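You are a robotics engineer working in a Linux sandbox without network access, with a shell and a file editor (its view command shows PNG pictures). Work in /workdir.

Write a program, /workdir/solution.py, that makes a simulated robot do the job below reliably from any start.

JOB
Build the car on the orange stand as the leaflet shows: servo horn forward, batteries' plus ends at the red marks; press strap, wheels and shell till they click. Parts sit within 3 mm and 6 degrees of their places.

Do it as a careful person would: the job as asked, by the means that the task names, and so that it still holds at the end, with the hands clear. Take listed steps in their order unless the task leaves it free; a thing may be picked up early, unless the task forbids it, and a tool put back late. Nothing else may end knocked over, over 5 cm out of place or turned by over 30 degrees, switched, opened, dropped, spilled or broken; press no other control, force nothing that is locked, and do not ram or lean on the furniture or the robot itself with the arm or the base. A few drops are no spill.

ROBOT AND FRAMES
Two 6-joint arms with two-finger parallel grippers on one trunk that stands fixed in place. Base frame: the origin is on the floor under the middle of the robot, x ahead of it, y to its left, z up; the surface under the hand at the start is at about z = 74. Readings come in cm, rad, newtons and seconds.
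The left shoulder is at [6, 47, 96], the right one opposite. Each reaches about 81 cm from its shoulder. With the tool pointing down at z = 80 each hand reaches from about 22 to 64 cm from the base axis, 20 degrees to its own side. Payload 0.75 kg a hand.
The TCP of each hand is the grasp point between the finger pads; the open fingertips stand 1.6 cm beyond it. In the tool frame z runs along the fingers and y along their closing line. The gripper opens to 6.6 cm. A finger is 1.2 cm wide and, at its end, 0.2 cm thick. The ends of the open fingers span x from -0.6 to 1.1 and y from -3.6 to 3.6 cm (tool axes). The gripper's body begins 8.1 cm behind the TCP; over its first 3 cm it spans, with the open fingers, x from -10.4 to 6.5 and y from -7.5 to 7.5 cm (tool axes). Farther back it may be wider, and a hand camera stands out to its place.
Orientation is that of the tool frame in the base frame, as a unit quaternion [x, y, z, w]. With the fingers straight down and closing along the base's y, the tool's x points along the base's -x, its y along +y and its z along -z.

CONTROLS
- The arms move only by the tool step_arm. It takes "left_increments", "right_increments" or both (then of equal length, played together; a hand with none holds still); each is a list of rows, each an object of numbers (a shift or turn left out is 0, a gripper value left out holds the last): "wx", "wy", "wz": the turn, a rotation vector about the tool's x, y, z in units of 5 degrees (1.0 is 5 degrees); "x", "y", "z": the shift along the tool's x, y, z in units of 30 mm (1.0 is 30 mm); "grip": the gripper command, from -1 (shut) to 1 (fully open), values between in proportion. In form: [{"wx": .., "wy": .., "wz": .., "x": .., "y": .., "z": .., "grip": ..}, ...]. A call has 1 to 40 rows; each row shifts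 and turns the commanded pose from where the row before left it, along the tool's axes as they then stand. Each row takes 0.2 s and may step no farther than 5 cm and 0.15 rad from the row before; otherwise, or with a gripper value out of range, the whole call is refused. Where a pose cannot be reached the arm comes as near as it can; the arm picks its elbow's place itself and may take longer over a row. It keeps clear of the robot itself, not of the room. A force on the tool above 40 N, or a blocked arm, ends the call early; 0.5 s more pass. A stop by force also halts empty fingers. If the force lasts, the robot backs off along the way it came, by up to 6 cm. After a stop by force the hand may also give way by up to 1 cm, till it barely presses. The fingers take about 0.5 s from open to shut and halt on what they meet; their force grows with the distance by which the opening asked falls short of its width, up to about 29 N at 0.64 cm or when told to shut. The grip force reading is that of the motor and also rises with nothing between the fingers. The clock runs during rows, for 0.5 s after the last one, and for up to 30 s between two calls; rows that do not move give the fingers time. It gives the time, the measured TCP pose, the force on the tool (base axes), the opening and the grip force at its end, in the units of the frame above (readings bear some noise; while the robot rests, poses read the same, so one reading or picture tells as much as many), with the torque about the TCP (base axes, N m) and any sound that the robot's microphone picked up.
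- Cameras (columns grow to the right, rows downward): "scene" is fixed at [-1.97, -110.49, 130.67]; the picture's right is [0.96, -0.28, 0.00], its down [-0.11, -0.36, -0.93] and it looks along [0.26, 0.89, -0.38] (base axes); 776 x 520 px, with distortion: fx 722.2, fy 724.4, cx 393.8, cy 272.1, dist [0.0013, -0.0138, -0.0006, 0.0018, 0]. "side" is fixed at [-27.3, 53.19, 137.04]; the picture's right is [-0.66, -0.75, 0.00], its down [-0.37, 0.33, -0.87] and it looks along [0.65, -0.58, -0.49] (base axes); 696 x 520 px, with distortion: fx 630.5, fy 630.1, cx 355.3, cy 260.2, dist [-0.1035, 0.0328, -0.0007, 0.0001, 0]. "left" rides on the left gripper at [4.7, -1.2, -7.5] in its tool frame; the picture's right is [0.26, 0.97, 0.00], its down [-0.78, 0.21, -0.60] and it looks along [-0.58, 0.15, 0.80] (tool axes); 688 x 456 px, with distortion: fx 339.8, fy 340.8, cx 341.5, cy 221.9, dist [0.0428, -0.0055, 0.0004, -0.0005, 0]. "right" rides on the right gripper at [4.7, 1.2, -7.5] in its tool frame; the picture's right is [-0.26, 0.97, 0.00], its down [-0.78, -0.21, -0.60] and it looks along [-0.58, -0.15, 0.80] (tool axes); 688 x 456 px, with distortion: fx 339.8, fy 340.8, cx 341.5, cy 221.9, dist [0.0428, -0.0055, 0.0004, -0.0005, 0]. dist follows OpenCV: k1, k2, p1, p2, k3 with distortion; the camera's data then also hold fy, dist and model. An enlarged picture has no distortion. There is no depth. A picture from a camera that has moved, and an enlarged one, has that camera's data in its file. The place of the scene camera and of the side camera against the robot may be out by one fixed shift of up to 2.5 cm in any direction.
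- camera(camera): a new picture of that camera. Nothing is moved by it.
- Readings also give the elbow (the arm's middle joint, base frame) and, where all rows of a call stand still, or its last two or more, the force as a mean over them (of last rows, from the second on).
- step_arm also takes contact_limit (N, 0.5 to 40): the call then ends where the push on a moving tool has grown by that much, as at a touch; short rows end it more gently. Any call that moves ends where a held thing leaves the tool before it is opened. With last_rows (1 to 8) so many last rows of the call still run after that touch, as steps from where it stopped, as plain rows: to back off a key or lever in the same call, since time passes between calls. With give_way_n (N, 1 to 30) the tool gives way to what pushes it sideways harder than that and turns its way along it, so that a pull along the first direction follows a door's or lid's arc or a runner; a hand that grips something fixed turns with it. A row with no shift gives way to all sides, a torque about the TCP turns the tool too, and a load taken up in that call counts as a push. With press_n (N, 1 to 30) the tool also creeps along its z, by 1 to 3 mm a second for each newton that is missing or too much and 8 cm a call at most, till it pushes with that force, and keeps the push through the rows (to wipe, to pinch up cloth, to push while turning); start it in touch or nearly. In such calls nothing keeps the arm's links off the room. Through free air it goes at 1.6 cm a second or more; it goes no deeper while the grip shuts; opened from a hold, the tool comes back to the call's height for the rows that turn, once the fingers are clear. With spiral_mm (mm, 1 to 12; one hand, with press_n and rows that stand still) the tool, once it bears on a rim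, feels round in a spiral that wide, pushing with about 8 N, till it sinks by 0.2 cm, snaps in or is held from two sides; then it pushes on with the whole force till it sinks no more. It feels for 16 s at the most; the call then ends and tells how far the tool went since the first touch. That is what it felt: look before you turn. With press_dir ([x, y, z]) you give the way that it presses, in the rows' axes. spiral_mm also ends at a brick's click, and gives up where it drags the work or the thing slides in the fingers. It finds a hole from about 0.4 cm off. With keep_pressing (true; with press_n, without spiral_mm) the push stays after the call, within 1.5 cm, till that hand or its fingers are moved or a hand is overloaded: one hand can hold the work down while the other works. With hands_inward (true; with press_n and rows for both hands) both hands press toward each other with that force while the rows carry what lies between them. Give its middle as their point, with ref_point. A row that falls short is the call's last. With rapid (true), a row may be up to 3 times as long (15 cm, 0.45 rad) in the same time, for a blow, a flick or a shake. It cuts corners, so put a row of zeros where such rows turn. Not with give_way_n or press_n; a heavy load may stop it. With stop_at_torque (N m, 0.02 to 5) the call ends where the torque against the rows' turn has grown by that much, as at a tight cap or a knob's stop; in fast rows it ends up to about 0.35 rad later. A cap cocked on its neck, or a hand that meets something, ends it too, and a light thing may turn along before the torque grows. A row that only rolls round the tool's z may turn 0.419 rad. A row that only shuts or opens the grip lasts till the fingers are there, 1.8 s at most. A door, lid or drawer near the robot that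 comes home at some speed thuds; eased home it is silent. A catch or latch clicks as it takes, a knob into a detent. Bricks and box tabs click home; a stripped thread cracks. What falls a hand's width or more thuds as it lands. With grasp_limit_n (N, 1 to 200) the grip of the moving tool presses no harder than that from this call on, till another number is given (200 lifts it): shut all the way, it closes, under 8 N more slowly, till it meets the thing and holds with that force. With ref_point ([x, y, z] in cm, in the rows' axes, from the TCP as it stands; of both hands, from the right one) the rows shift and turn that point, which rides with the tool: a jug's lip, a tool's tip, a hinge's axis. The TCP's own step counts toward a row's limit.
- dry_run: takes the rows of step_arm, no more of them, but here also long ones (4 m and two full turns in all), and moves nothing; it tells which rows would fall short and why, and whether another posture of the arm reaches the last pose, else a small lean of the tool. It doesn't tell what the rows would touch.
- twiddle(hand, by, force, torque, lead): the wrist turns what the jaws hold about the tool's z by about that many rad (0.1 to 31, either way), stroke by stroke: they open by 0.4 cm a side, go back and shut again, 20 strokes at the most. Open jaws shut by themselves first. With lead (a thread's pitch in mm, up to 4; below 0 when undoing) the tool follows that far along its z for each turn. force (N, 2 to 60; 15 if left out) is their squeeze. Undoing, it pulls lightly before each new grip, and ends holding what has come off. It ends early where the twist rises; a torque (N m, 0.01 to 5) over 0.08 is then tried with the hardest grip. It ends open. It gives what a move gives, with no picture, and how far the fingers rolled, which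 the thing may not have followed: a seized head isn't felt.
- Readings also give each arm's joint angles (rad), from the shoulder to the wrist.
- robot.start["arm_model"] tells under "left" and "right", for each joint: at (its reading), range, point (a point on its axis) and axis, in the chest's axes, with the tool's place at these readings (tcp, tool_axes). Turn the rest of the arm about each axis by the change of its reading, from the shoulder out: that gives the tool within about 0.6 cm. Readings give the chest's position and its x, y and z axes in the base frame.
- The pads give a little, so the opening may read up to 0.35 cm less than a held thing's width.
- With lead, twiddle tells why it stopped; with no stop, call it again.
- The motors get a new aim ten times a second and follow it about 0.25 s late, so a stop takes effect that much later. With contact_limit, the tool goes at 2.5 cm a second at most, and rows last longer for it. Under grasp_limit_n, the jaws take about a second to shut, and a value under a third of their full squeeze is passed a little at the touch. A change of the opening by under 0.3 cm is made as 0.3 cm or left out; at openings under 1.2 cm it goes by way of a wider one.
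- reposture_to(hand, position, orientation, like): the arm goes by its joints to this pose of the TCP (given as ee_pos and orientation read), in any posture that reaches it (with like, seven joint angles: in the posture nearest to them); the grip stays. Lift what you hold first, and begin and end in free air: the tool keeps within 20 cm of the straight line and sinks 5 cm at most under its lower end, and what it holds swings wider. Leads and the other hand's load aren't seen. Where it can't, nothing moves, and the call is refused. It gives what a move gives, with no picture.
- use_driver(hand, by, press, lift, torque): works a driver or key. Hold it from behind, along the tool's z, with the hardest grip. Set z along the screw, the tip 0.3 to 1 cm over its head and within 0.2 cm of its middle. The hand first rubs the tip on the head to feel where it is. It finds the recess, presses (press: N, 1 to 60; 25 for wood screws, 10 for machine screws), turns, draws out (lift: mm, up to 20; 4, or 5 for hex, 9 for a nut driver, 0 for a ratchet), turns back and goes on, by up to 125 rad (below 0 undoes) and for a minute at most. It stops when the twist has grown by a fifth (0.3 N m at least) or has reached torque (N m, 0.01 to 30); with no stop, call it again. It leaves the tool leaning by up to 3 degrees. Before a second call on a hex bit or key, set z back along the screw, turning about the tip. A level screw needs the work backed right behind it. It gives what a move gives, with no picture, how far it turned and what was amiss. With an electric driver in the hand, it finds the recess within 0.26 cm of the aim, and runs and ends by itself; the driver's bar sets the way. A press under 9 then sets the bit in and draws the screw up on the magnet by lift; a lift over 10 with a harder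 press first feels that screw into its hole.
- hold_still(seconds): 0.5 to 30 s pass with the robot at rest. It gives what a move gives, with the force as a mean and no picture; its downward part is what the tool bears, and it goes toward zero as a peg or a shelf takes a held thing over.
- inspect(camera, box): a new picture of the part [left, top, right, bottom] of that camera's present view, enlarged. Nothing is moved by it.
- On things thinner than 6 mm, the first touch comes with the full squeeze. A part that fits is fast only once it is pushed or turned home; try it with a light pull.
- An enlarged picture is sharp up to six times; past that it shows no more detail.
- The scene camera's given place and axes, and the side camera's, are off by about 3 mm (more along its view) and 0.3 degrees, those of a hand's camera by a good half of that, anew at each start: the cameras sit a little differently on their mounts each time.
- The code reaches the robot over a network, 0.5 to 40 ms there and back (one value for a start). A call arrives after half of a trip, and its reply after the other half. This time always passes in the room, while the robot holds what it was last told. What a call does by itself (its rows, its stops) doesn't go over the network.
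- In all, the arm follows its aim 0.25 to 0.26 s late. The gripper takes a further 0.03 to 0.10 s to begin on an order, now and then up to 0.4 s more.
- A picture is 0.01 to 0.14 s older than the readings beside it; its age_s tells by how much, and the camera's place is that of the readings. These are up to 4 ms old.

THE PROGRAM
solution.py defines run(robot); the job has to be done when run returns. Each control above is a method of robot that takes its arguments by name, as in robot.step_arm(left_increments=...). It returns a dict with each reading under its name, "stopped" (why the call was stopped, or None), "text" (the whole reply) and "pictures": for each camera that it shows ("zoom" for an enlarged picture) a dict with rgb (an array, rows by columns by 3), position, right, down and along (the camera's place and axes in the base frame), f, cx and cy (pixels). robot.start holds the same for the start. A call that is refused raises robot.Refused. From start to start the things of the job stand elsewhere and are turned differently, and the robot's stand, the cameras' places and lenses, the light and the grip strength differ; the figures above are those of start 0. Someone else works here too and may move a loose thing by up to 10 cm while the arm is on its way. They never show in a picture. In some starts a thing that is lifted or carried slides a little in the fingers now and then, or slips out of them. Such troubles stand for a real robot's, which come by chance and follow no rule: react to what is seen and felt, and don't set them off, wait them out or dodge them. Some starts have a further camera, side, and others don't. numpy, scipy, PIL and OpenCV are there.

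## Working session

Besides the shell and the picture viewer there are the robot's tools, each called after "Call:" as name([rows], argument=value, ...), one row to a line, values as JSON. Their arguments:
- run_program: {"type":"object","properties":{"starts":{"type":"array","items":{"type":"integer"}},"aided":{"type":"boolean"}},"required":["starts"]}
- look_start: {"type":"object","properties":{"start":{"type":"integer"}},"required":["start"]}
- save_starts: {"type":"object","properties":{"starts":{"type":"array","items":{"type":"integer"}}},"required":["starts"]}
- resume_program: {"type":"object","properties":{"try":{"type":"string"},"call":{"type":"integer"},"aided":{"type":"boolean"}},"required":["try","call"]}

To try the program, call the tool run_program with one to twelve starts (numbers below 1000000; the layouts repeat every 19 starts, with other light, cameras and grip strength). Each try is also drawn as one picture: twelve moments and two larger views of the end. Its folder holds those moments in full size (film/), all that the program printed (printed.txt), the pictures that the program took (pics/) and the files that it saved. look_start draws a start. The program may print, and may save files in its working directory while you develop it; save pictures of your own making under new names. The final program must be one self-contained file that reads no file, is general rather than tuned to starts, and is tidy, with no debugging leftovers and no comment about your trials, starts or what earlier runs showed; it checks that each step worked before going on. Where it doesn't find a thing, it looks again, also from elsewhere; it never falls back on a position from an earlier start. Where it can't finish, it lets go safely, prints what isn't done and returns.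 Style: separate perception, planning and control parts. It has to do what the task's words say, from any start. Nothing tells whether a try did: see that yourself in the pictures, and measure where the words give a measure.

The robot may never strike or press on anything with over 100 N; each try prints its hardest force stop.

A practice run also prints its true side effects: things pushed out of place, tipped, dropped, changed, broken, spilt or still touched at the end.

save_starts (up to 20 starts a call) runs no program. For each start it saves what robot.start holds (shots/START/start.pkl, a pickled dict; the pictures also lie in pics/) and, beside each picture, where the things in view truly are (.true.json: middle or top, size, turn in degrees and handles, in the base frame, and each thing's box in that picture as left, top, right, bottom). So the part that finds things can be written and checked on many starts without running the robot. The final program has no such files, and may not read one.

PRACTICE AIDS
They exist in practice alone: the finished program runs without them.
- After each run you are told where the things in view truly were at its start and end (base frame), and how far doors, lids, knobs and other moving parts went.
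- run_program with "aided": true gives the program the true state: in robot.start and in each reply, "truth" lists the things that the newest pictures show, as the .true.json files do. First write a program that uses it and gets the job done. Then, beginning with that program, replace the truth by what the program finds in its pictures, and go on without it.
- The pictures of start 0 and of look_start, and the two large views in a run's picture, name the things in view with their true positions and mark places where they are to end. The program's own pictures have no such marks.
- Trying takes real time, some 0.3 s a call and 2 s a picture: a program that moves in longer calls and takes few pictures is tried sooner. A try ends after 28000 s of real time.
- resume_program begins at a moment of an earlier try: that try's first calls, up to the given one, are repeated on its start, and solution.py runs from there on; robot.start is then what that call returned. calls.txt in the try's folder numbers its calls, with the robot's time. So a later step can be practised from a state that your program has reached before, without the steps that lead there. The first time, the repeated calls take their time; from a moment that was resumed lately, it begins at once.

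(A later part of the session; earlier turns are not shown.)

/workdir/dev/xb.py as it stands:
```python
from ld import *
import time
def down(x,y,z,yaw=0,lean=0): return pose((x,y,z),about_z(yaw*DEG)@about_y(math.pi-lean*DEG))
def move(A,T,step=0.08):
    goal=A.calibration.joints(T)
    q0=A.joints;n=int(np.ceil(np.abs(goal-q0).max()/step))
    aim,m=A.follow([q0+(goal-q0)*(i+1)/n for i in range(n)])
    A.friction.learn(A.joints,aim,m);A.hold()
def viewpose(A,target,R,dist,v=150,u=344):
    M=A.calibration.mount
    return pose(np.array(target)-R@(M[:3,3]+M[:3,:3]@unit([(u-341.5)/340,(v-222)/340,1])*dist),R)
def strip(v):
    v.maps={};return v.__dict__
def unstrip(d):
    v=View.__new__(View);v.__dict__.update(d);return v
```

```bash
cd /workdir; ls; wc -l src/*.py dev/x1.py; cut -c1-220 runs/017_start17/printed.txt | head -150
```

```text
dev
pics
runs
shots
solution.py
src
start0
   81 src/00_head.py
    9 src/10_const.py
   72 src/15_shapes.py
  100 src/16_models.py
   75 src/17_kinds.py
  177 src/20_camera.py
  117 src/25_fit.py
  150 src/27_find.py
  106 src/28_scene.py
  124 src/30_kinematics.py
  200 src/35_plan.py
  167 src/50_arm.py
  279 src/60_job.py
   31 dev/x1.py
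 1688 total
fingers right [-0.1   0.2  -0.39] 0.97
fingers left [-0.04 -0.06 -0.04] 0.99
stand right [37.21  1.01 79.22] 0.0 0.88 0.69 0.52
stand left [37.17 -0.95 79.25] -0.1 0.88 0.72 0.75
leaflet [ 9.67 -2.67] 2.4
   rack (12, 60) [28.01 17.97] 180 1.00 0.89 0.74
   rack (40, 130) [ 41.99 -19.99] 0 1.00 0.42 0.92
   see shell [33.49 36.04 74.  ] 148 1.0 0.94 0.58 0.71
   see strap [31.08 11.11 74.64] 169 1.0 0.98 0.89 1.00
   see servo [39.93 19.4  74.85] -55 1.0 0.88 0.70 1.00
   rack (12, 60) [ 28.01 -16.01] 0 1.00 0.91 0.62
   see battery [ 42.09 -21.99  74.92] 0 1.0 0.78 0.69 1.00
   see battery [ 42.08 -17.82  74.92] 0 1.0 0.76 0.69 1.00
   see battery [ 42.08 -13.62  74.92] 0 1.0 0.85 0.67 1.00
   see battery [ 41.22 -26.19  74.92] -179 1.0 0.90 0.81 0.58
   see motor [38.86 -0.78 75.  ] 90 -0.0 0.09 -0.00 0.38
   see battery [ 42.1  -26.16  74.92] -1 1.0 0.81 0.71 1.00
   see motor [23.12  7.59 74.77] 159 1.0 0.82 0.63 1.00
## motor left True [40.25  1.01 79.99] 35 call 15
   see motor [23.13  7.6  74.77] 159 1.0 0.78 0.71 1.00
  grasp [-0.07 -0.03 -0.04] opening 1.85 2.0 33.2
  hold [-0.02  0.01  0.02] [-0.13 -1.32  0.12] 0.73 0.88 0.91
  stand [-0.03  0.03  0.03] 0.01 0.89
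  insert left 0.03 [-0.1   0.03  0.  ] 9
  left [-0.1   0.04 -0.04] 1.85
  seated [-0.03 -0.02  0.06 -2.72 -2.02 -0.06] 0.75 0.85
## motor strap left True [40.32  1.01 80.27] 57 call 51
   see strap [31.05 11.12 74.63] 169 1.0 0.98 0.89 1.00
  grasp [-0.06  0.   -0.03] opening 2.37 2.43 33.1
  hold [-0.    0.   -0.04] [ 0.25 -0.59  0.08] 0.85 0.95 0.84
  stand [-0.06 -0.03  0.  ] -0.05 0.85
  insert left 0.27 [-0.04  0.03  0.  ] 22
  press 10 {'spiral_mm': 2} moved [-0.01  0.04 -0.39  0.33  0.23  0.14] [5.7, -10.0, 4.3] ['t: 219.8', 'the left tool went since the first touch: [-0.01, 0.02, -0.06]', 'heard: snap', 'stopped in row 4 (left hand): it sa
INT stopped in row 4 (left hand): it sank and bears again, or is held from two sides; the commanded pose is now the measured one
  left [-0.04  0.05 -0.19] 2.37
  seated [-0.03 -0.01  0.22 -0.02  0.7   0.24] 0.85 0.86
## steering servo left True [32.55  1.01 80.07] 83 call 99
   see servo [39.87 19.4  74.85] -55 1.0 0.82 0.85 1.00
  grasp [ 0.03  0.04 -0.02] opening 1.48 1.58 33.3
  hold [-0.11  0.01  0.23] [ 0.19 -0.12  0.01] 0.85 0.88 0.75
  stand [-0.01  0.03  0.02] -0.08 0.87
  insert left -0.03 [ 0.02 -0.02 -0.  ] 15
  left [ 0.02 -0.02  0.02] 1.48
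  seated [-0.01  0.1  -0.06  0.94 -0.72  0.15] 0.88 0.82
## battery in bay 1 right True [36.25 -1.05 79.99] 103 call 131
   see battery [ 42.09 -13.67  74.92] 0 1.0 0.91 0.67 1.00
  grasp [0.08 0.1  0.  ] opening 0.88 1.04 33.7
  hold [ 0.   -0.   -0.01] [-0.02  2.34  0.19] 0.87 0.21 0.34
  stand [-0.   -0.03  0.02] -0.02 0.87
  insert left 0.04 [ 0.02 -0.04 -0.  ] 36
  left [ 0.02 -0.05 -0.05] 0.88
  seated [-0.01  0.02  0.18 -0.34 -6.46  0.48] 0.91 0.72
## battery in bay 3 right True [36.25  1.7  79.99] 135 call 183
   see battery [ 42.12 -26.18  74.92] 0 1.0 0.86 0.76 1.00
  grasp [ 0.08  0.03 -0.05] opening 0.88 1.04 32.7
  hold [0.05 0.02 0.06] [-0.03 -4.65 -0.2 ] 0.91 0.62 0.33
  stand [-0.04 -0.02  0.01] 0.02 0.84
  insert left -0.03 [0.05 0.07 0.  ] 24
  left [0.05 0.07 0.03] 0.88
  seated [-0.18 -0.01 -0.08  0.23  2.18 -0.43] 0.88 0.71
## battery in bay 2 right True [36.25  0.32 79.99] 161 call 226
   see battery [ 42.08 -17.85  74.92] 0 1.0 0.93 0.66 1.00
  grasp [ 0.06 -0.01 -0.04] opening 0.88 1.04 33.4
  hold [ 0.07  0.   -0.06] [-0.02  0.59  0.12] 0.81 0.22 0.34
  stand [-0.06 -0.04  0.01] 0.09 0.84
  insert left 0.49 [-0.02 -0.06 -0.  ] 19
  press 10 {'spiral_mm': 2} moved [ 0.05  0.03 -0.59  1.19 -1.54 -0.76] [12.9, 9.5, 16.5] ['t: 525.4', 'the right tool went since the first touch: [-0.13, -0.05, -0.03]'] [('stopped', None), ('the right tool went since t
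  left [-0.07 -0.07  0.09] 0.88
  seated [-0.03 -0.01  0.06  0.3   0.71  0.66] 0.93 0.66
## battery in bay 4 right True [36.25  3.07 80.  ] 190 call 271
   see battery [ 42.08 -22.02  74.92] 0 1.0 0.98 0.76 1.00
  grasp [-0.01  0.02 -0.05] opening 0.88 1.04 32.8
  hold [-0.04  0.   -0.01] [ 0.03 -3.84 -0.21] 0.97 0.52 0.27
  stand [-0.02  0.    0.03] 0.03 0.92
  insert left -0.03 [-0.02  0.04  0.  ] 23
  left [-0.01  0.06  0.08] 0.88
  seated [-0.03 -0.   -0.    0.02  1.25  0.65] 0.99 0.77
## front left wheel right True [32.61 -1.99 80.  ] 213 call 314
   see wheel [ 27.98 -13.71  75.63] -180 1.0 0.90 0.99 1.00
   spokes 1.41 4.1
  grasp [ 0.03 -0.02  0.01] opening 2.39 2.48 32.8
  hold [-0.05 -0.   -0.01] [0.01 1.21 0.1 ] 0.99 0.82 0.91
  stand [-0.02  0.03 -0.05] 0.17 0.78
  insert left 0.12 [-0.02 -0.    0.01] 22
  press 10 {'spiral_mm': 2} moved [-0.02  0.14  0.05 -1.64  0.79 -0.63] [1.7, 3.3, 1.9] ['t: 658.7', 'the right tool went since the first touch: [0.0, 0.13, 0.02]', 'heard: snap', 'stops so far: 1, the hardest at 40 N', 
INT stopped in row 4 (right hand): the force on the tool passed its limit at 40 N (the readings are from after the stop); the commanded pose is now the measured one
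  left [ 0.01  0.   -0.03] 2.39
  seated [-0.01  0.01 -0.02 -0.2  -0.11  0.05] 0.85 0.82
## rear left wheel right True [42.04 -1.99 80.01] 239 call 357
   see wheel [ 27.99 -18.29  75.62] -180 1.0 0.96 0.98 1.00
   spokes 1.37 4.3
  grasp [0.   0.05 0.06] opening 2.39 2.48 32.9
  hold [-0.01 -0.01  0.02] [ 0.05 -1.19 -0.12] 0.90 0.59 0.92
  stand [-0.04  0.02 -0.  ] -0.18 0.77
  insert left 0.61 [ 0.03  0.   -0.03] 45
  press 10 {'spiral_mm': 2} moved [ 0.06  0.43 -0.13 -1.56  0.84 -0.54] [4.7, 7.9, 2.9] ['t: 757.1', 'the right tool went since the first touch: [0.01, 0.02, -0.03]', 'stops so far: 2, the hardest at 40 N', 'stopped in r
INT stopped in row 4 (right hand): the force on the tool passed its limit at 40 N (the readings are from after the stop); the commanded pose is now the measured one
  left [ 0.    0.1  -0.01] 2.39
  seated [-0.06 -0.12  0.02  1.42  0.04  0.78] 0.92 0.78
## front right wheel left True [32.61  4.01 80.02] 274 call 424
   see wheel [28.01 15.72 75.64] 0 1.0 0.91 0.99 1.00
   spokes 1.38 3.9
  grasp [ 0.01 -0.02 -0.04] opening 2.39 2.48 32.6
  hold [-0.03  0.    0.05] [-0.02  0.92 -0.11] 1.00 0.71 0.91
  stand [ 0.01 -0.05 -0.04] -0.24 0.76
  insert left 0.12 [-0.01  0.   -0.03] 45
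  press 10 {'spiral_mm': 2} moved [-0.   -0.12  0.01  2.13  0.85  1.02] [1.5, -4.0, 3.6] ['t: 858.1', 'the left tool went since the first touch: [-0.03, -0.14, -0.01]', 'heard: snap', 'stops so far: 3, the hardest at 40 
INT stopped in row 4 (left hand): the force on the tool passed its limit at 40 N (the readings are from after the stop); the commanded pose is now the measured one
  left [ 0.02 -0.02 -0.03] 2.39
  seated [ 0.01  0.01  0.01 -0.21 -0.88 -0.08] 0.86 0.81
## rear right wheel left True [42.04  4.01 80.02] 309 call 486
   see wheel [28.01 20.3  75.62] 0 1.0 0.94 0.99 1.00
   spokes 1.33 4.1
  grasp [ 0.01  0.04 -0.02] opening 2.37 2.48 33.2
  hold [ 0.   -0.01  0.06] [ 0.02 -1.17  0.  ] 0.82 0.71 0.91
  stand [-0.06 -0.04 -0.01] 0.04 0.76
  insert left 0.74 [-0.03  0.   -0.05] 42
  press 10 {'spiral_mm': 2} moved [ 0.09 -0.19  0.07  1.27  0.5   0.36] [15.2, -19.6, 4.7] ['t: 941.3', 'stops so far: 4, the hardest at 40 N', 'stopped in row 4 (left hand): the force on the tool passed its limit at 40 
INT stopped in row 4 (left hand): the force on the tool passed its limit at 40 N (the readings are from after the stop); the commanded pose is now the measured one
  left [-0.02 -0.66 -0.09] 2.39
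  seated [ 0.02  0.09  0.01  1.37 -0.06  0.32] 0.07 -0.05
## body shell left True [37.32  1.01 79.45] 341 call 543
   see shell [33.47 36.11 73.99] 148 1.0 0.90 0.78 0.64
  grasp [ 0.    0.04 -0.  ] opening 4.45 4.63 31.9
  hold [-0.01  0.01  0.01] [-0.1   0.21  0.19] 0.93 0.70 0.60
  stand [0. 0. 0.] 0.0 0.0
  insert left -0.07 [0.16 0.08 0.  ] 11
  press 25 {} moved [ 0.03 -0.   -0.25 -0.22 -0.35  0.1 ] [-7.3, 8.3, 28.1] ['t: 1000.0', 'heard: snap', 'stops so far: 4, the hardest at 40 N'] [('stopped', None), ('heard', 'snap'), ('stops so far', '4, the hardest at 
  left [0.16 0.06 0.27] 4.89
Traceback (most recent call last):
  File "/workdir/dev/x1.py", line 23, in run
    W.slide(a,raised_pose(a,a.tool,3),opening=None);a.set_opening(6.6)
    ~~~~~~~^^^^^^^^^^^^^^^^^^^^^^^^^^^^^^^^^^^^^^^^
  File "/tmp/sol_cur.py", line 1589, in slide
    arm.follow(path, pace, opening)
    ~~~~~~~~~~^^^^^^^^^^^^^^^^^^^^^
  File "/tmp/sol_cur.py", line 1311, in follow
    self.play(rows + [STILL] * 3 + self.rows_to(self.friction.aim(last, np.zeros(6))))
    ~~~~~~~~~^^^^^^^^^^^^^^^^^^^^^^^^^^^^^^^^^^^^^^^^^^^^^^^^^^^^^^^^^^^^^^^^^^^^^^^^^
  File "/tmp/sol_cur.py", line 1299, in play
    raise Interrupted(self.reply["stopped"])
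ld.Interrupted: stopped in row 7 (left hand): the held thing left the tool; the commanded pose is now the measured one
 time 359 1004.4 missing []
```

```bash
cd /workdir; cat src/00_head.py src/10_const.py src/15_shapes.py src/16_models.py src/17_kinds.py
```

```text
"""Builds the model car on its stand with two soft-jointed arms.

Lengths are in cm and angles in rad. A pose is a 4 x 4 matrix. The world frame is that of the
cutting mat's grid, which lies close to the robot's base frame.
"""
import itertools
import math

import cv2
import numpy as np
from scipy.spatial import ConvexHull
from scipy.spatial.transform import Rotation

# ======================================================================================
# Geometry
# ======================================================================================

X, Y, Z = np.eye(3)
DEG = math.pi / 180


def turn(vector):
    """Rotation matrix of a rotation vector."""
    return cv2.Rodrigues(np.asarray(vector, float))[0]


def turn_vector(matrix):
    return Rotation.from_matrix(matrix).as_rotvec()


def pose(position=(0, 0, 0), rotation=None):
    result = np.eye(4)
    result[:3, 3] = position
    if rotation is not None:
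        result[:3, :3] = rotation
    return result


def flat_pose(x, y, z, yaw=0.0):
    return pose((x, y, z), turn(yaw * Z))


def inverse(frame):
    return pose(-frame[:3, :3].T @ frame[:3, 3], frame[:3, :3].T)


def carry(frame, points):
    return np.asarray(points, float) @ frame[:3, :3].T + frame[:3, 3]


def shifted(frame, shift):
    return pose(shift) @ frame


def nudged(frame, step):
    """The frame after a shift (step[:3]) and a turn about its own origin (step[3:])."""
    return pose(frame[:3, 3] + step[:3], turn(step[3:]) @ frame[:3, :3])


def difference(frame, origin):
    """The step that nudges `origin` into `frame`."""
    return np.r_[frame[:3, 3] - origin[:3, 3], turn_vector(frame[:3, :3] @ origin[:3, :3].T)]


def yaw_of(frame):
    return math.atan2(frame[1, 0], frame[0, 0])


def wrap(value, period=2 * math.pi):
    return (value + period / 2) % period - period / 2


def unit(vectors):
    vectors = np.asarray(vectors, float)
    return vectors / np.maximum(np.linalg.norm(vectors, axis=-1, keepdims=True), 1e-12)


def tukey(residuals, reach):
    return np.clip(1 - (residuals / reach) ** 2, 0, 1) ** 2


TABLE_Z = 74.0
GRID = 2.0
MAT_COLOUR = np.array([150, 180, 195], np.float32)
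REACHABLE = np.array([(18, -55), (72, 55)])
FULL_OPENING = 6.6
RELAY_COST = 2.5
TRACE, KEEP, VERBOSE = [], [], False  #D


# ======================================================================================
# Shapes: every thing is a set of painted convex solids
# ======================================================================================

class Solid:
    def __init__(self, corners, paint="grey", outlined=True):
        corners = np.asarray(corners, float)
        hull = ConvexHull(corners)
        self.paint, self.outlined = paint, outlined
        self.corners = corners[hull.vertices]
        self.planes = np.unique(np.round(hull.equations, 6) + 0.0, axis=0)
        self.edges = []
        for face, neighbours in enumerate(hull.neighbors):
            for skipped, other in enumerate(neighbours):
                first, second = hull.equations[face, :3], hull.equations[other, :3]
                if face < other and first @ second < 0.99999:
                    self.edges.append([*corners[np.delete(hull.simplices[face], skipped)], first, second])

    def depth(self, points):
        """Negative inside, and outside no more than the distance to the solid."""
        return (points @ self.planes[:, :3].T + self.planes[:, 3]).max(-1)


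def box(xs, ys, zs, paint="grey", outlined=True):
    return Solid(list(itertools.product(xs, ys, zs)), paint, outlined)


def rod(axis, centre, radii, stations, paint="grey", flats=np.inf, sides=32):
    """A body of revolution along axis 0, 1 or 2, optionally flattened above and below."""
    angles = (np.arange(sides) + 0.5) * 2 * np.pi / sides
    rings = []
    for radius, station in zip(np.broadcast_to(radii, len(stations)), stations):
        ring = radius * np.c_[np.cos(angles), np.sin(angles)]
        ring[:, 1] = np.clip(ring[:, 1], -flats, flats)
        rings.append(np.insert(ring + centre, axis, station, axis=1))
    return Solid(np.vstack(rings), paint)


class Shape:
    def __init__(self, solids, slack=0.004):
        self.solids = solids
        self.slack = slack
        self.corners = np.vstack([s.corners for s in solids])
        self.low, self.high = self.corners.min(0), self.corners.max(0)
        self.first_corner = np.cumsum([0] + [len(s.corners) for s in solids])
        self.middle, self.middles = (self.low + self.high) / 2, np.array([s.corners.mean(0) for s in solids])
        self.radius = np.linalg.norm(self.corners - self.middle, axis=1).max()
        self.paints = sorted({s.paint for s in solids})
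        self.bounds = self if len(solids) == 1 else Shape([box(*zip(self.low, self.high))])
        self.edges = np.array([edge for s in solids if s.outlined for edge in s.edges]).reshape(-1, 4, 3)
        self.edge_paints = np.array([s.paint for s in solids if s.outlined for _ in s.edges])
        self.planes = np.vstack([s.planes for s in solids]).astype(np.float32)
        self.first_plane = np.cumsum([0] + [len(s.planes) for s in solids[:-1]])

    def depth(self, points):
        heights = np.asarray(points, np.float32) @ self.planes[:, :3].T + self.planes[:, 3]
        return np.maximum.reduceat(heights, self.first_plane, axis=-1).min(-1)

    def entries(self, eye, targets, shrink=0.0):
        """For each ray from the eye and each solid, where it enters (1 is at the target; inf for a miss)."""
        rates = (targets - eye).astype(np.float32) @ self.planes[:, :3].T
        heights = (self.planes[:, :3] @ eye + self.planes[:, 3] + shrink).astype(np.float32)
        rates[np.abs(rates) < 1e-9] = 1e-9
        crossings = -heights / rates
        enter = np.maximum.reduceat(np.where(rates < 0, crossings, 0), self.first_plane, axis=1)
        leave = np.minimum.reduceat(np.where(rates > 0, crossings, np.inf), self.first_plane, axis=1)
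        return np.where(enter < leave, enter, np.inf)

    def hides(self, eye, targets, shrink=0.004):
        return (self.entries(eye, targets, shrink) < 1).any(1)


def both_sides(make):
    return [solid for side in (-1, 1) for solid in make(side)]


def sided(side, *values):
    return [side * value for value in values]


# The chassis' origin is the middle of its plate's top; the car's front points to -x.
CHASSIS_HEIGHT = 5.25
BAY_PITCH = 1.374
AXLES_X, AXLE_Z = (-4.604, 4.823), 0.789
RED_TABS = [(-1.5, -3.51, -3.245), (0.5, -3.51, -3.245), (-0.5, 1.32, 1.57), (1.5, 1.32, 1.57)]

STAND = Shape([
    box((-7.15, 7.25), (-3.58, 3.58), (-CHASSIS_HEIGHT, -4.72), "orange"),
    box((-6.36, 5.79), (-1.3, 1.3), (-4.72, -0.3), "orange", outlined=False),
    box((-5.96, 5.96), (-2.38, 2.38), (-0.3, 0)),
    box((-3.168, 1.56), (-2.89, 2.89), (-0.3, 0)),
    box((-6.95, -5.96), (-2.1, 2.1), (-0.3, 0.3), "black", outlined=False),
    box((5.7, 6.65), (-1.6, 0.7), (0, 2.16), outlined=False),
    box((4.6, 5.3), (0.5, 0.8), (0, 1.4), outlined=False),
    box((-3.497, -3.255), (-2.435, 2.435), (0, 0.744)),
    box((1.33, 1.56), (-2.907, 2.907), (0, 0.744)),
    box((-5.939, -5.721), (-1.088, 1.088), (0, 0.487)),
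    box((-3.609, -3.497), (-1.088, 1.088), (0, 0.487)),
    box((1.56, 1.775), (-1, 1), (0, 0.297)),
    box((4.312, 4.589), (-1, 1), (0, 0.297)),
    *[box((-3.168, 1.31), k * BAY_PITCH + np.array([-0.13, 0.13]), (0, 0.476)) for k in range(-2, 3)],
    *[box((low, high), k * BAY_PITCH + np.array([-0.39, 0.39]), (0.734, 0.785), "red") for k, low, high in RED_TABS],
    *both_sides(lambda s: [
        box((-5.721, -3.609), sided(s, 0.83, 1.088), (0, 0.487)),
        box((1.775, 4.312), sided(s, 1.0, 1.305), (0, 0.412)),
        *[box((x - 0.088, x + 0.088), sided(s, 1.076, 1.297), (0.412, 0.587), "red") for x in (2.347, 3.865)],
        *[box((x - 0.386, x + 0.386), sided(s, 1.959, 2.473), (0, 1.15)) for x in AXLES_X],
        *[rod(1, (x, AXLE_Z), 0.143, sided(s, 2.473, 3.14), sides=12) for x in AXLES_X],
        box((-0.49, 0.69), sided(s, 2.89, 3.53), (-0.3, 0.225)),
        box((-0.39, 0.59), sided(s, 3.07, 3.23), (0.225, 0.55))])])

MOTOR = Shape([
    rod(0, (0, 0), (1, 1, 0.85), (-0.73, 1.07, 1.22), "grey", flats=0.77),
    rod(0, (0, 0), 1, (-1.22, -0.73), "red", flats=0.77),
    rod(0, (0, 0), 0.465, (-1.38, -1.22), "red", sides=16),
    rod(0, (0, 0), 0.28, (1.22, 1.33), sides=12),
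    rod(0, (0, 0), 0.41, (1.54, 2.03), "brass", sides=16)])

SERVO = Shape([
    box((-0.99, 0.99), (-0.79, 0.79), (-0.85, 0.85), "blue"),
    rod(2, (-0.435, 0), 0.3, (0.85, 0.93), "white", sides=16),
    box((-0.635, -0.235), (-0.75, 0.75), (0.93, 1.01), "white"),
    rod(2, (-0.435, 0), 0.11, (1.01, 1.07), "black", sides=12)])

STRAP = Shape([
    box((-0.595, 0.595), (-1.215, 1.215), (0.505, 0.635), "red"),
    *both_sides(lambda s: [box((-0.595, 0.595), sided(s, 1.06, 1.215), (-0.635, 0.505), "red")])])

BATTERY = Shape([
    rod(0, (0, 0), 0.52, (-2.18, 1.32), "yellow"),
    rod(0, (0, 0), 0.52, (1.32, 2.02), "white"),
    rod(0, (0, 0), 0.19, (2.02, 2.18), "grey", sides=12)])

# A wheel's spokes face its +y.
WHEEL = Shape([
    rod(1, (0, 0), (0.86, 1.17, 1.225, 1.245, 1.225, 1.17, 0.86), (-0.49, -0.425, -0.36, 0, 0.36, 0.425, 0.49), "tyre"),
    rod(1, (0, 0), 0.83, (-0.495, 0.495), "tyre")])

CABIN = [(-2.355, 2.535), (-0.407, 3.75), (3.263, 3.75), (5.19, 2.535)]
BODY = [(-7.4, 2.4, 1.3), (-6.6, 3.4, 1.9), (-4.5, 3.7, 2.4), (5.0, 3.7, 2.45), (7.0, 3.5, 2.4), (7.4, 2.9, 2.2)]
SHELL = Shape([
    Solid([(x, s * y, z) for s in (-1, 1) for x, half, top in BODY for y, z in ((half, 0), (half, top - 0.5), (half - 0.8, top))],
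          "blue", outlined=False),
    Solid([(x, s * 2.315, z) for s in (-1, 1) for x, z in CABIN], "black"),
    box((-0.172, 3.358), (-2.213, 2.213), (3.75, 3.844), "blue"),
    rod(2, (1.527, 0), 1.113, (3.844, 3.854), "white"),
    box((6.53, 7.51), (-3.18, 3.18), (3.095, 3.2), "black"),
    *both_sides(lambda s: [box((-4.45, -3.15), sided(s, 0.48, 0.82), (2.5, 2.51), "white"),
                           box((-1.7, -1.1), sided(s, 2.3, 3.1), (2.5, 2.9), "blue", outlined=False)])])

WHEEL_RACK = Shape([box((-1.77, 1.77), (-4.13, 4.13), (0, 0.41), "rack"),
                    *both_sides(lambda s: [box((-1.25, 1.25), sided(s, 1.45, 3.15), (0.41, 0.7), "rack", outlined=False)])])
BATTERY_RACK = Shape([box((-3, 3), (-8, 8), (0, 0.4), "rack")])

# The leaflet's origin is the middle of its foot.
LEAFLET = Shape([Solid([(x, y, z) for y in (-21, 21) for x, z in ((0, 0), (11.6, 28.7), (14.5, 0))], "paper")])
LEAFLET_ZONE = Shape([Solid([(x, y, z) for y in (-32, 32) for x, z in ((7, 0), (18.6, 28.7), (25, 0))])])
PLINTH = Shape([box((-30, 18.5), (-80, 80), (60, 84.5))])


def finger_solids(opening):
    """The tool's frame lies midway between the fingertips, with z pointing out of the hand."""
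    half = opening / 2 - 0.01
    return both_sides(lambda s: [
        Solid([(x, s * (half + y), 0) for x in (-0.495, 0.495) for y in (0, 0.15)]
              + [(x, s * (half + y), -4) for x in (-1.93, 1.27) for y in (0.39, 1.95)], "black"),
        box((-2.9, 2.7), sided(s, half + 0.39, half + 2.5), (-9.7, -4), outlined=False)])


FINGERTIPS = pose((0.38, 0, 1.5))


# ======================================================================================
# The kinds of part, how they may be held, and where they go
# ======================================================================================

def cycle(axis, count):
    return [pose(rotation=turn(2 * math.pi * k / count * axis)) for k in range(count)]


class Grip:
    """The tool's pose in the part's frame, the width between the fingers, and how poor a hold it is."""

    def __init__(self, frame, width, cost):
        self.frame, self.width, self.cost = frame, width, cost


def grips(centre, closing, width, depths, lean_limit=180, slides=(0,), cost=0.0):
    """Holds with this closing line, leant about it in steps; earlier depths and slides are the better ones."""
    down = -Z if abs(closing[2]) < 0.5 else -Y
    result = []
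    for lean in np.arange(-lean_limit, min(lean_limit, 175) + 1, 7.5):
        along = turn(lean * DEG * closing) @ down
        for (d, depth), (s, slide), across in itertools.product(enumerate(depths), enumerate(slides), (closing, -closing)):
            frame = pose(centre + depth * along + slide * np.cross(closing, down), np.c_[np.cross(across, along), across, along])
            result.append(Grip(frame, width, cost + 0.6 * d + 0.2 * s))
    return result


class Kind:
    """`mark` is the paint that gives the part away and the area that it may cover, `twins` are the turns that leave
    the part the same, `rests` the ways it can lie with the height of its origin, `lead` how far from its seat it is
    still clear of the chassis, and `drop` how far short of its seat it is let go."""

    def __init__(self, name, shape, mark, holds, twins, rests, lead, drop=0.0, clicks=False):
        self.name, self.shape, self.grips, self.twins = name, shape, holds, np.array(twins)
        self.paint, self.areas = mark[0], mark[1:]
        self.rests = [pose(height * Z, turn(tilt * DEG * axis)) for axis, tilt, height in rests]
        self.lead, self.drop, self.clicks = lead, drop, clicks


MOTORS = Kind("motor", MOTOR, ("red", 0.2, 7),
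              grips(0.06 * X, Y, 2.0, (0.24, 0.1), 45) + grips(0.1 * X, Z, 1.54, (0.2,), 30, cost=2), cycle(X, 2),
              [(X, 0, 0.77), (X, 90, 1.0), (X, 45, 1.0), (X, -45, 1.0)], lead=0.62)
STRAPS = Kind("strap", STRAP, ("red", 0.3, 9),
              grips(0 * X, Y, 2.43, (0.3, 0.1)) + grips(0.45 * Z, X, 1.19, (0.0,), cost=2), cycle(Z, 2),
              [(X, 0, 0.635), (Y, 90, 0.595), (X, 180, 0.635), (X, 90, 1.215)], lead=1.0, clicks=True)
SERVOS = Kind("servo", SERVO, ("blue", 0.4, 12),
              grips(0 * X, Y, 1.58, (0.1, -0.15)) + grips(0 * X, X, 1.98, (-0.15, -0.35), cost=0.5), cycle(Z, 1),
              [(X, 0, 0.85), (X, 90, 0.79), (X, -90, 0.79), (Y, 90, 0.99), (Y, -90, 0.99), (X, 180, 1.0)], lead=0.65)
BATTERIES = Kind("battery", BATTERY, ("yellow", 0.8, 9), grips(0 * X, Y, 1.04, (0.22, 0.1), 30), cycle(X, 48),
                 [(X, 0, 0.52)], lead=0.85, drop=0.25)
WHEELS = Kind("wheel", WHEEL, ("rack", 1, 14), grips(0 * X, X, 2.48, (0.22, 0.1), 60, slides=(-0.1, -0.25)), cycle(Y, 48),
              [(X, 0, 1.24), (X, 90, 0.49), (X, -90, 0.49)], lead=0.8, clicks=True)
SHELLS = Kind("shell", SHELL, ("blue", 12, 200), grips(np.array([1.0, 0, 3.2]), Y, 4.63, (0.35, 0.2), 30), cycle(Z, 1),
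              [(X, 0, 0.0)], lead=0.8, clicks=True)


class Step:
    """A part's seat on the chassis, and the side that it comes in from."""

    def __init__(self, title, kind, position, yaw=0, entry=Z):
        self.title, self.kind, self.entry = title, kind, entry
        self.seat = flat_pose(*position, yaw * DEG)


STEPS = [
    Step("motor", MOTORS, (3.04, 0, 0.77)),
    Step("motor strap", STRAPS, (3.11, 0, 1.047)),
    Step("steering servo", SERVOS, (-4.665, 0, 0.85)),
    *[Step(f"battery in bay {int(k + 2.5)}", BATTERIES, (-0.96, k * BAY_PITCH, 0.52), yaw)
      for k, yaw in ((-1.5, 180), (0.5, 180), (-0.5, 0), (1.5, 0))],
    *[Step(f"{end} {name} wheel", WHEELS, (x, side * 3.0, AXLE_Z), 90 - 90 * side, side * Y)
      for name, side in (("left", -1), ("right", 1)) for end, x in zip(("front", "rear"), AXLES_X)],
    Step("body shell", SHELLS, (0.11, 0, 0.225))]
```

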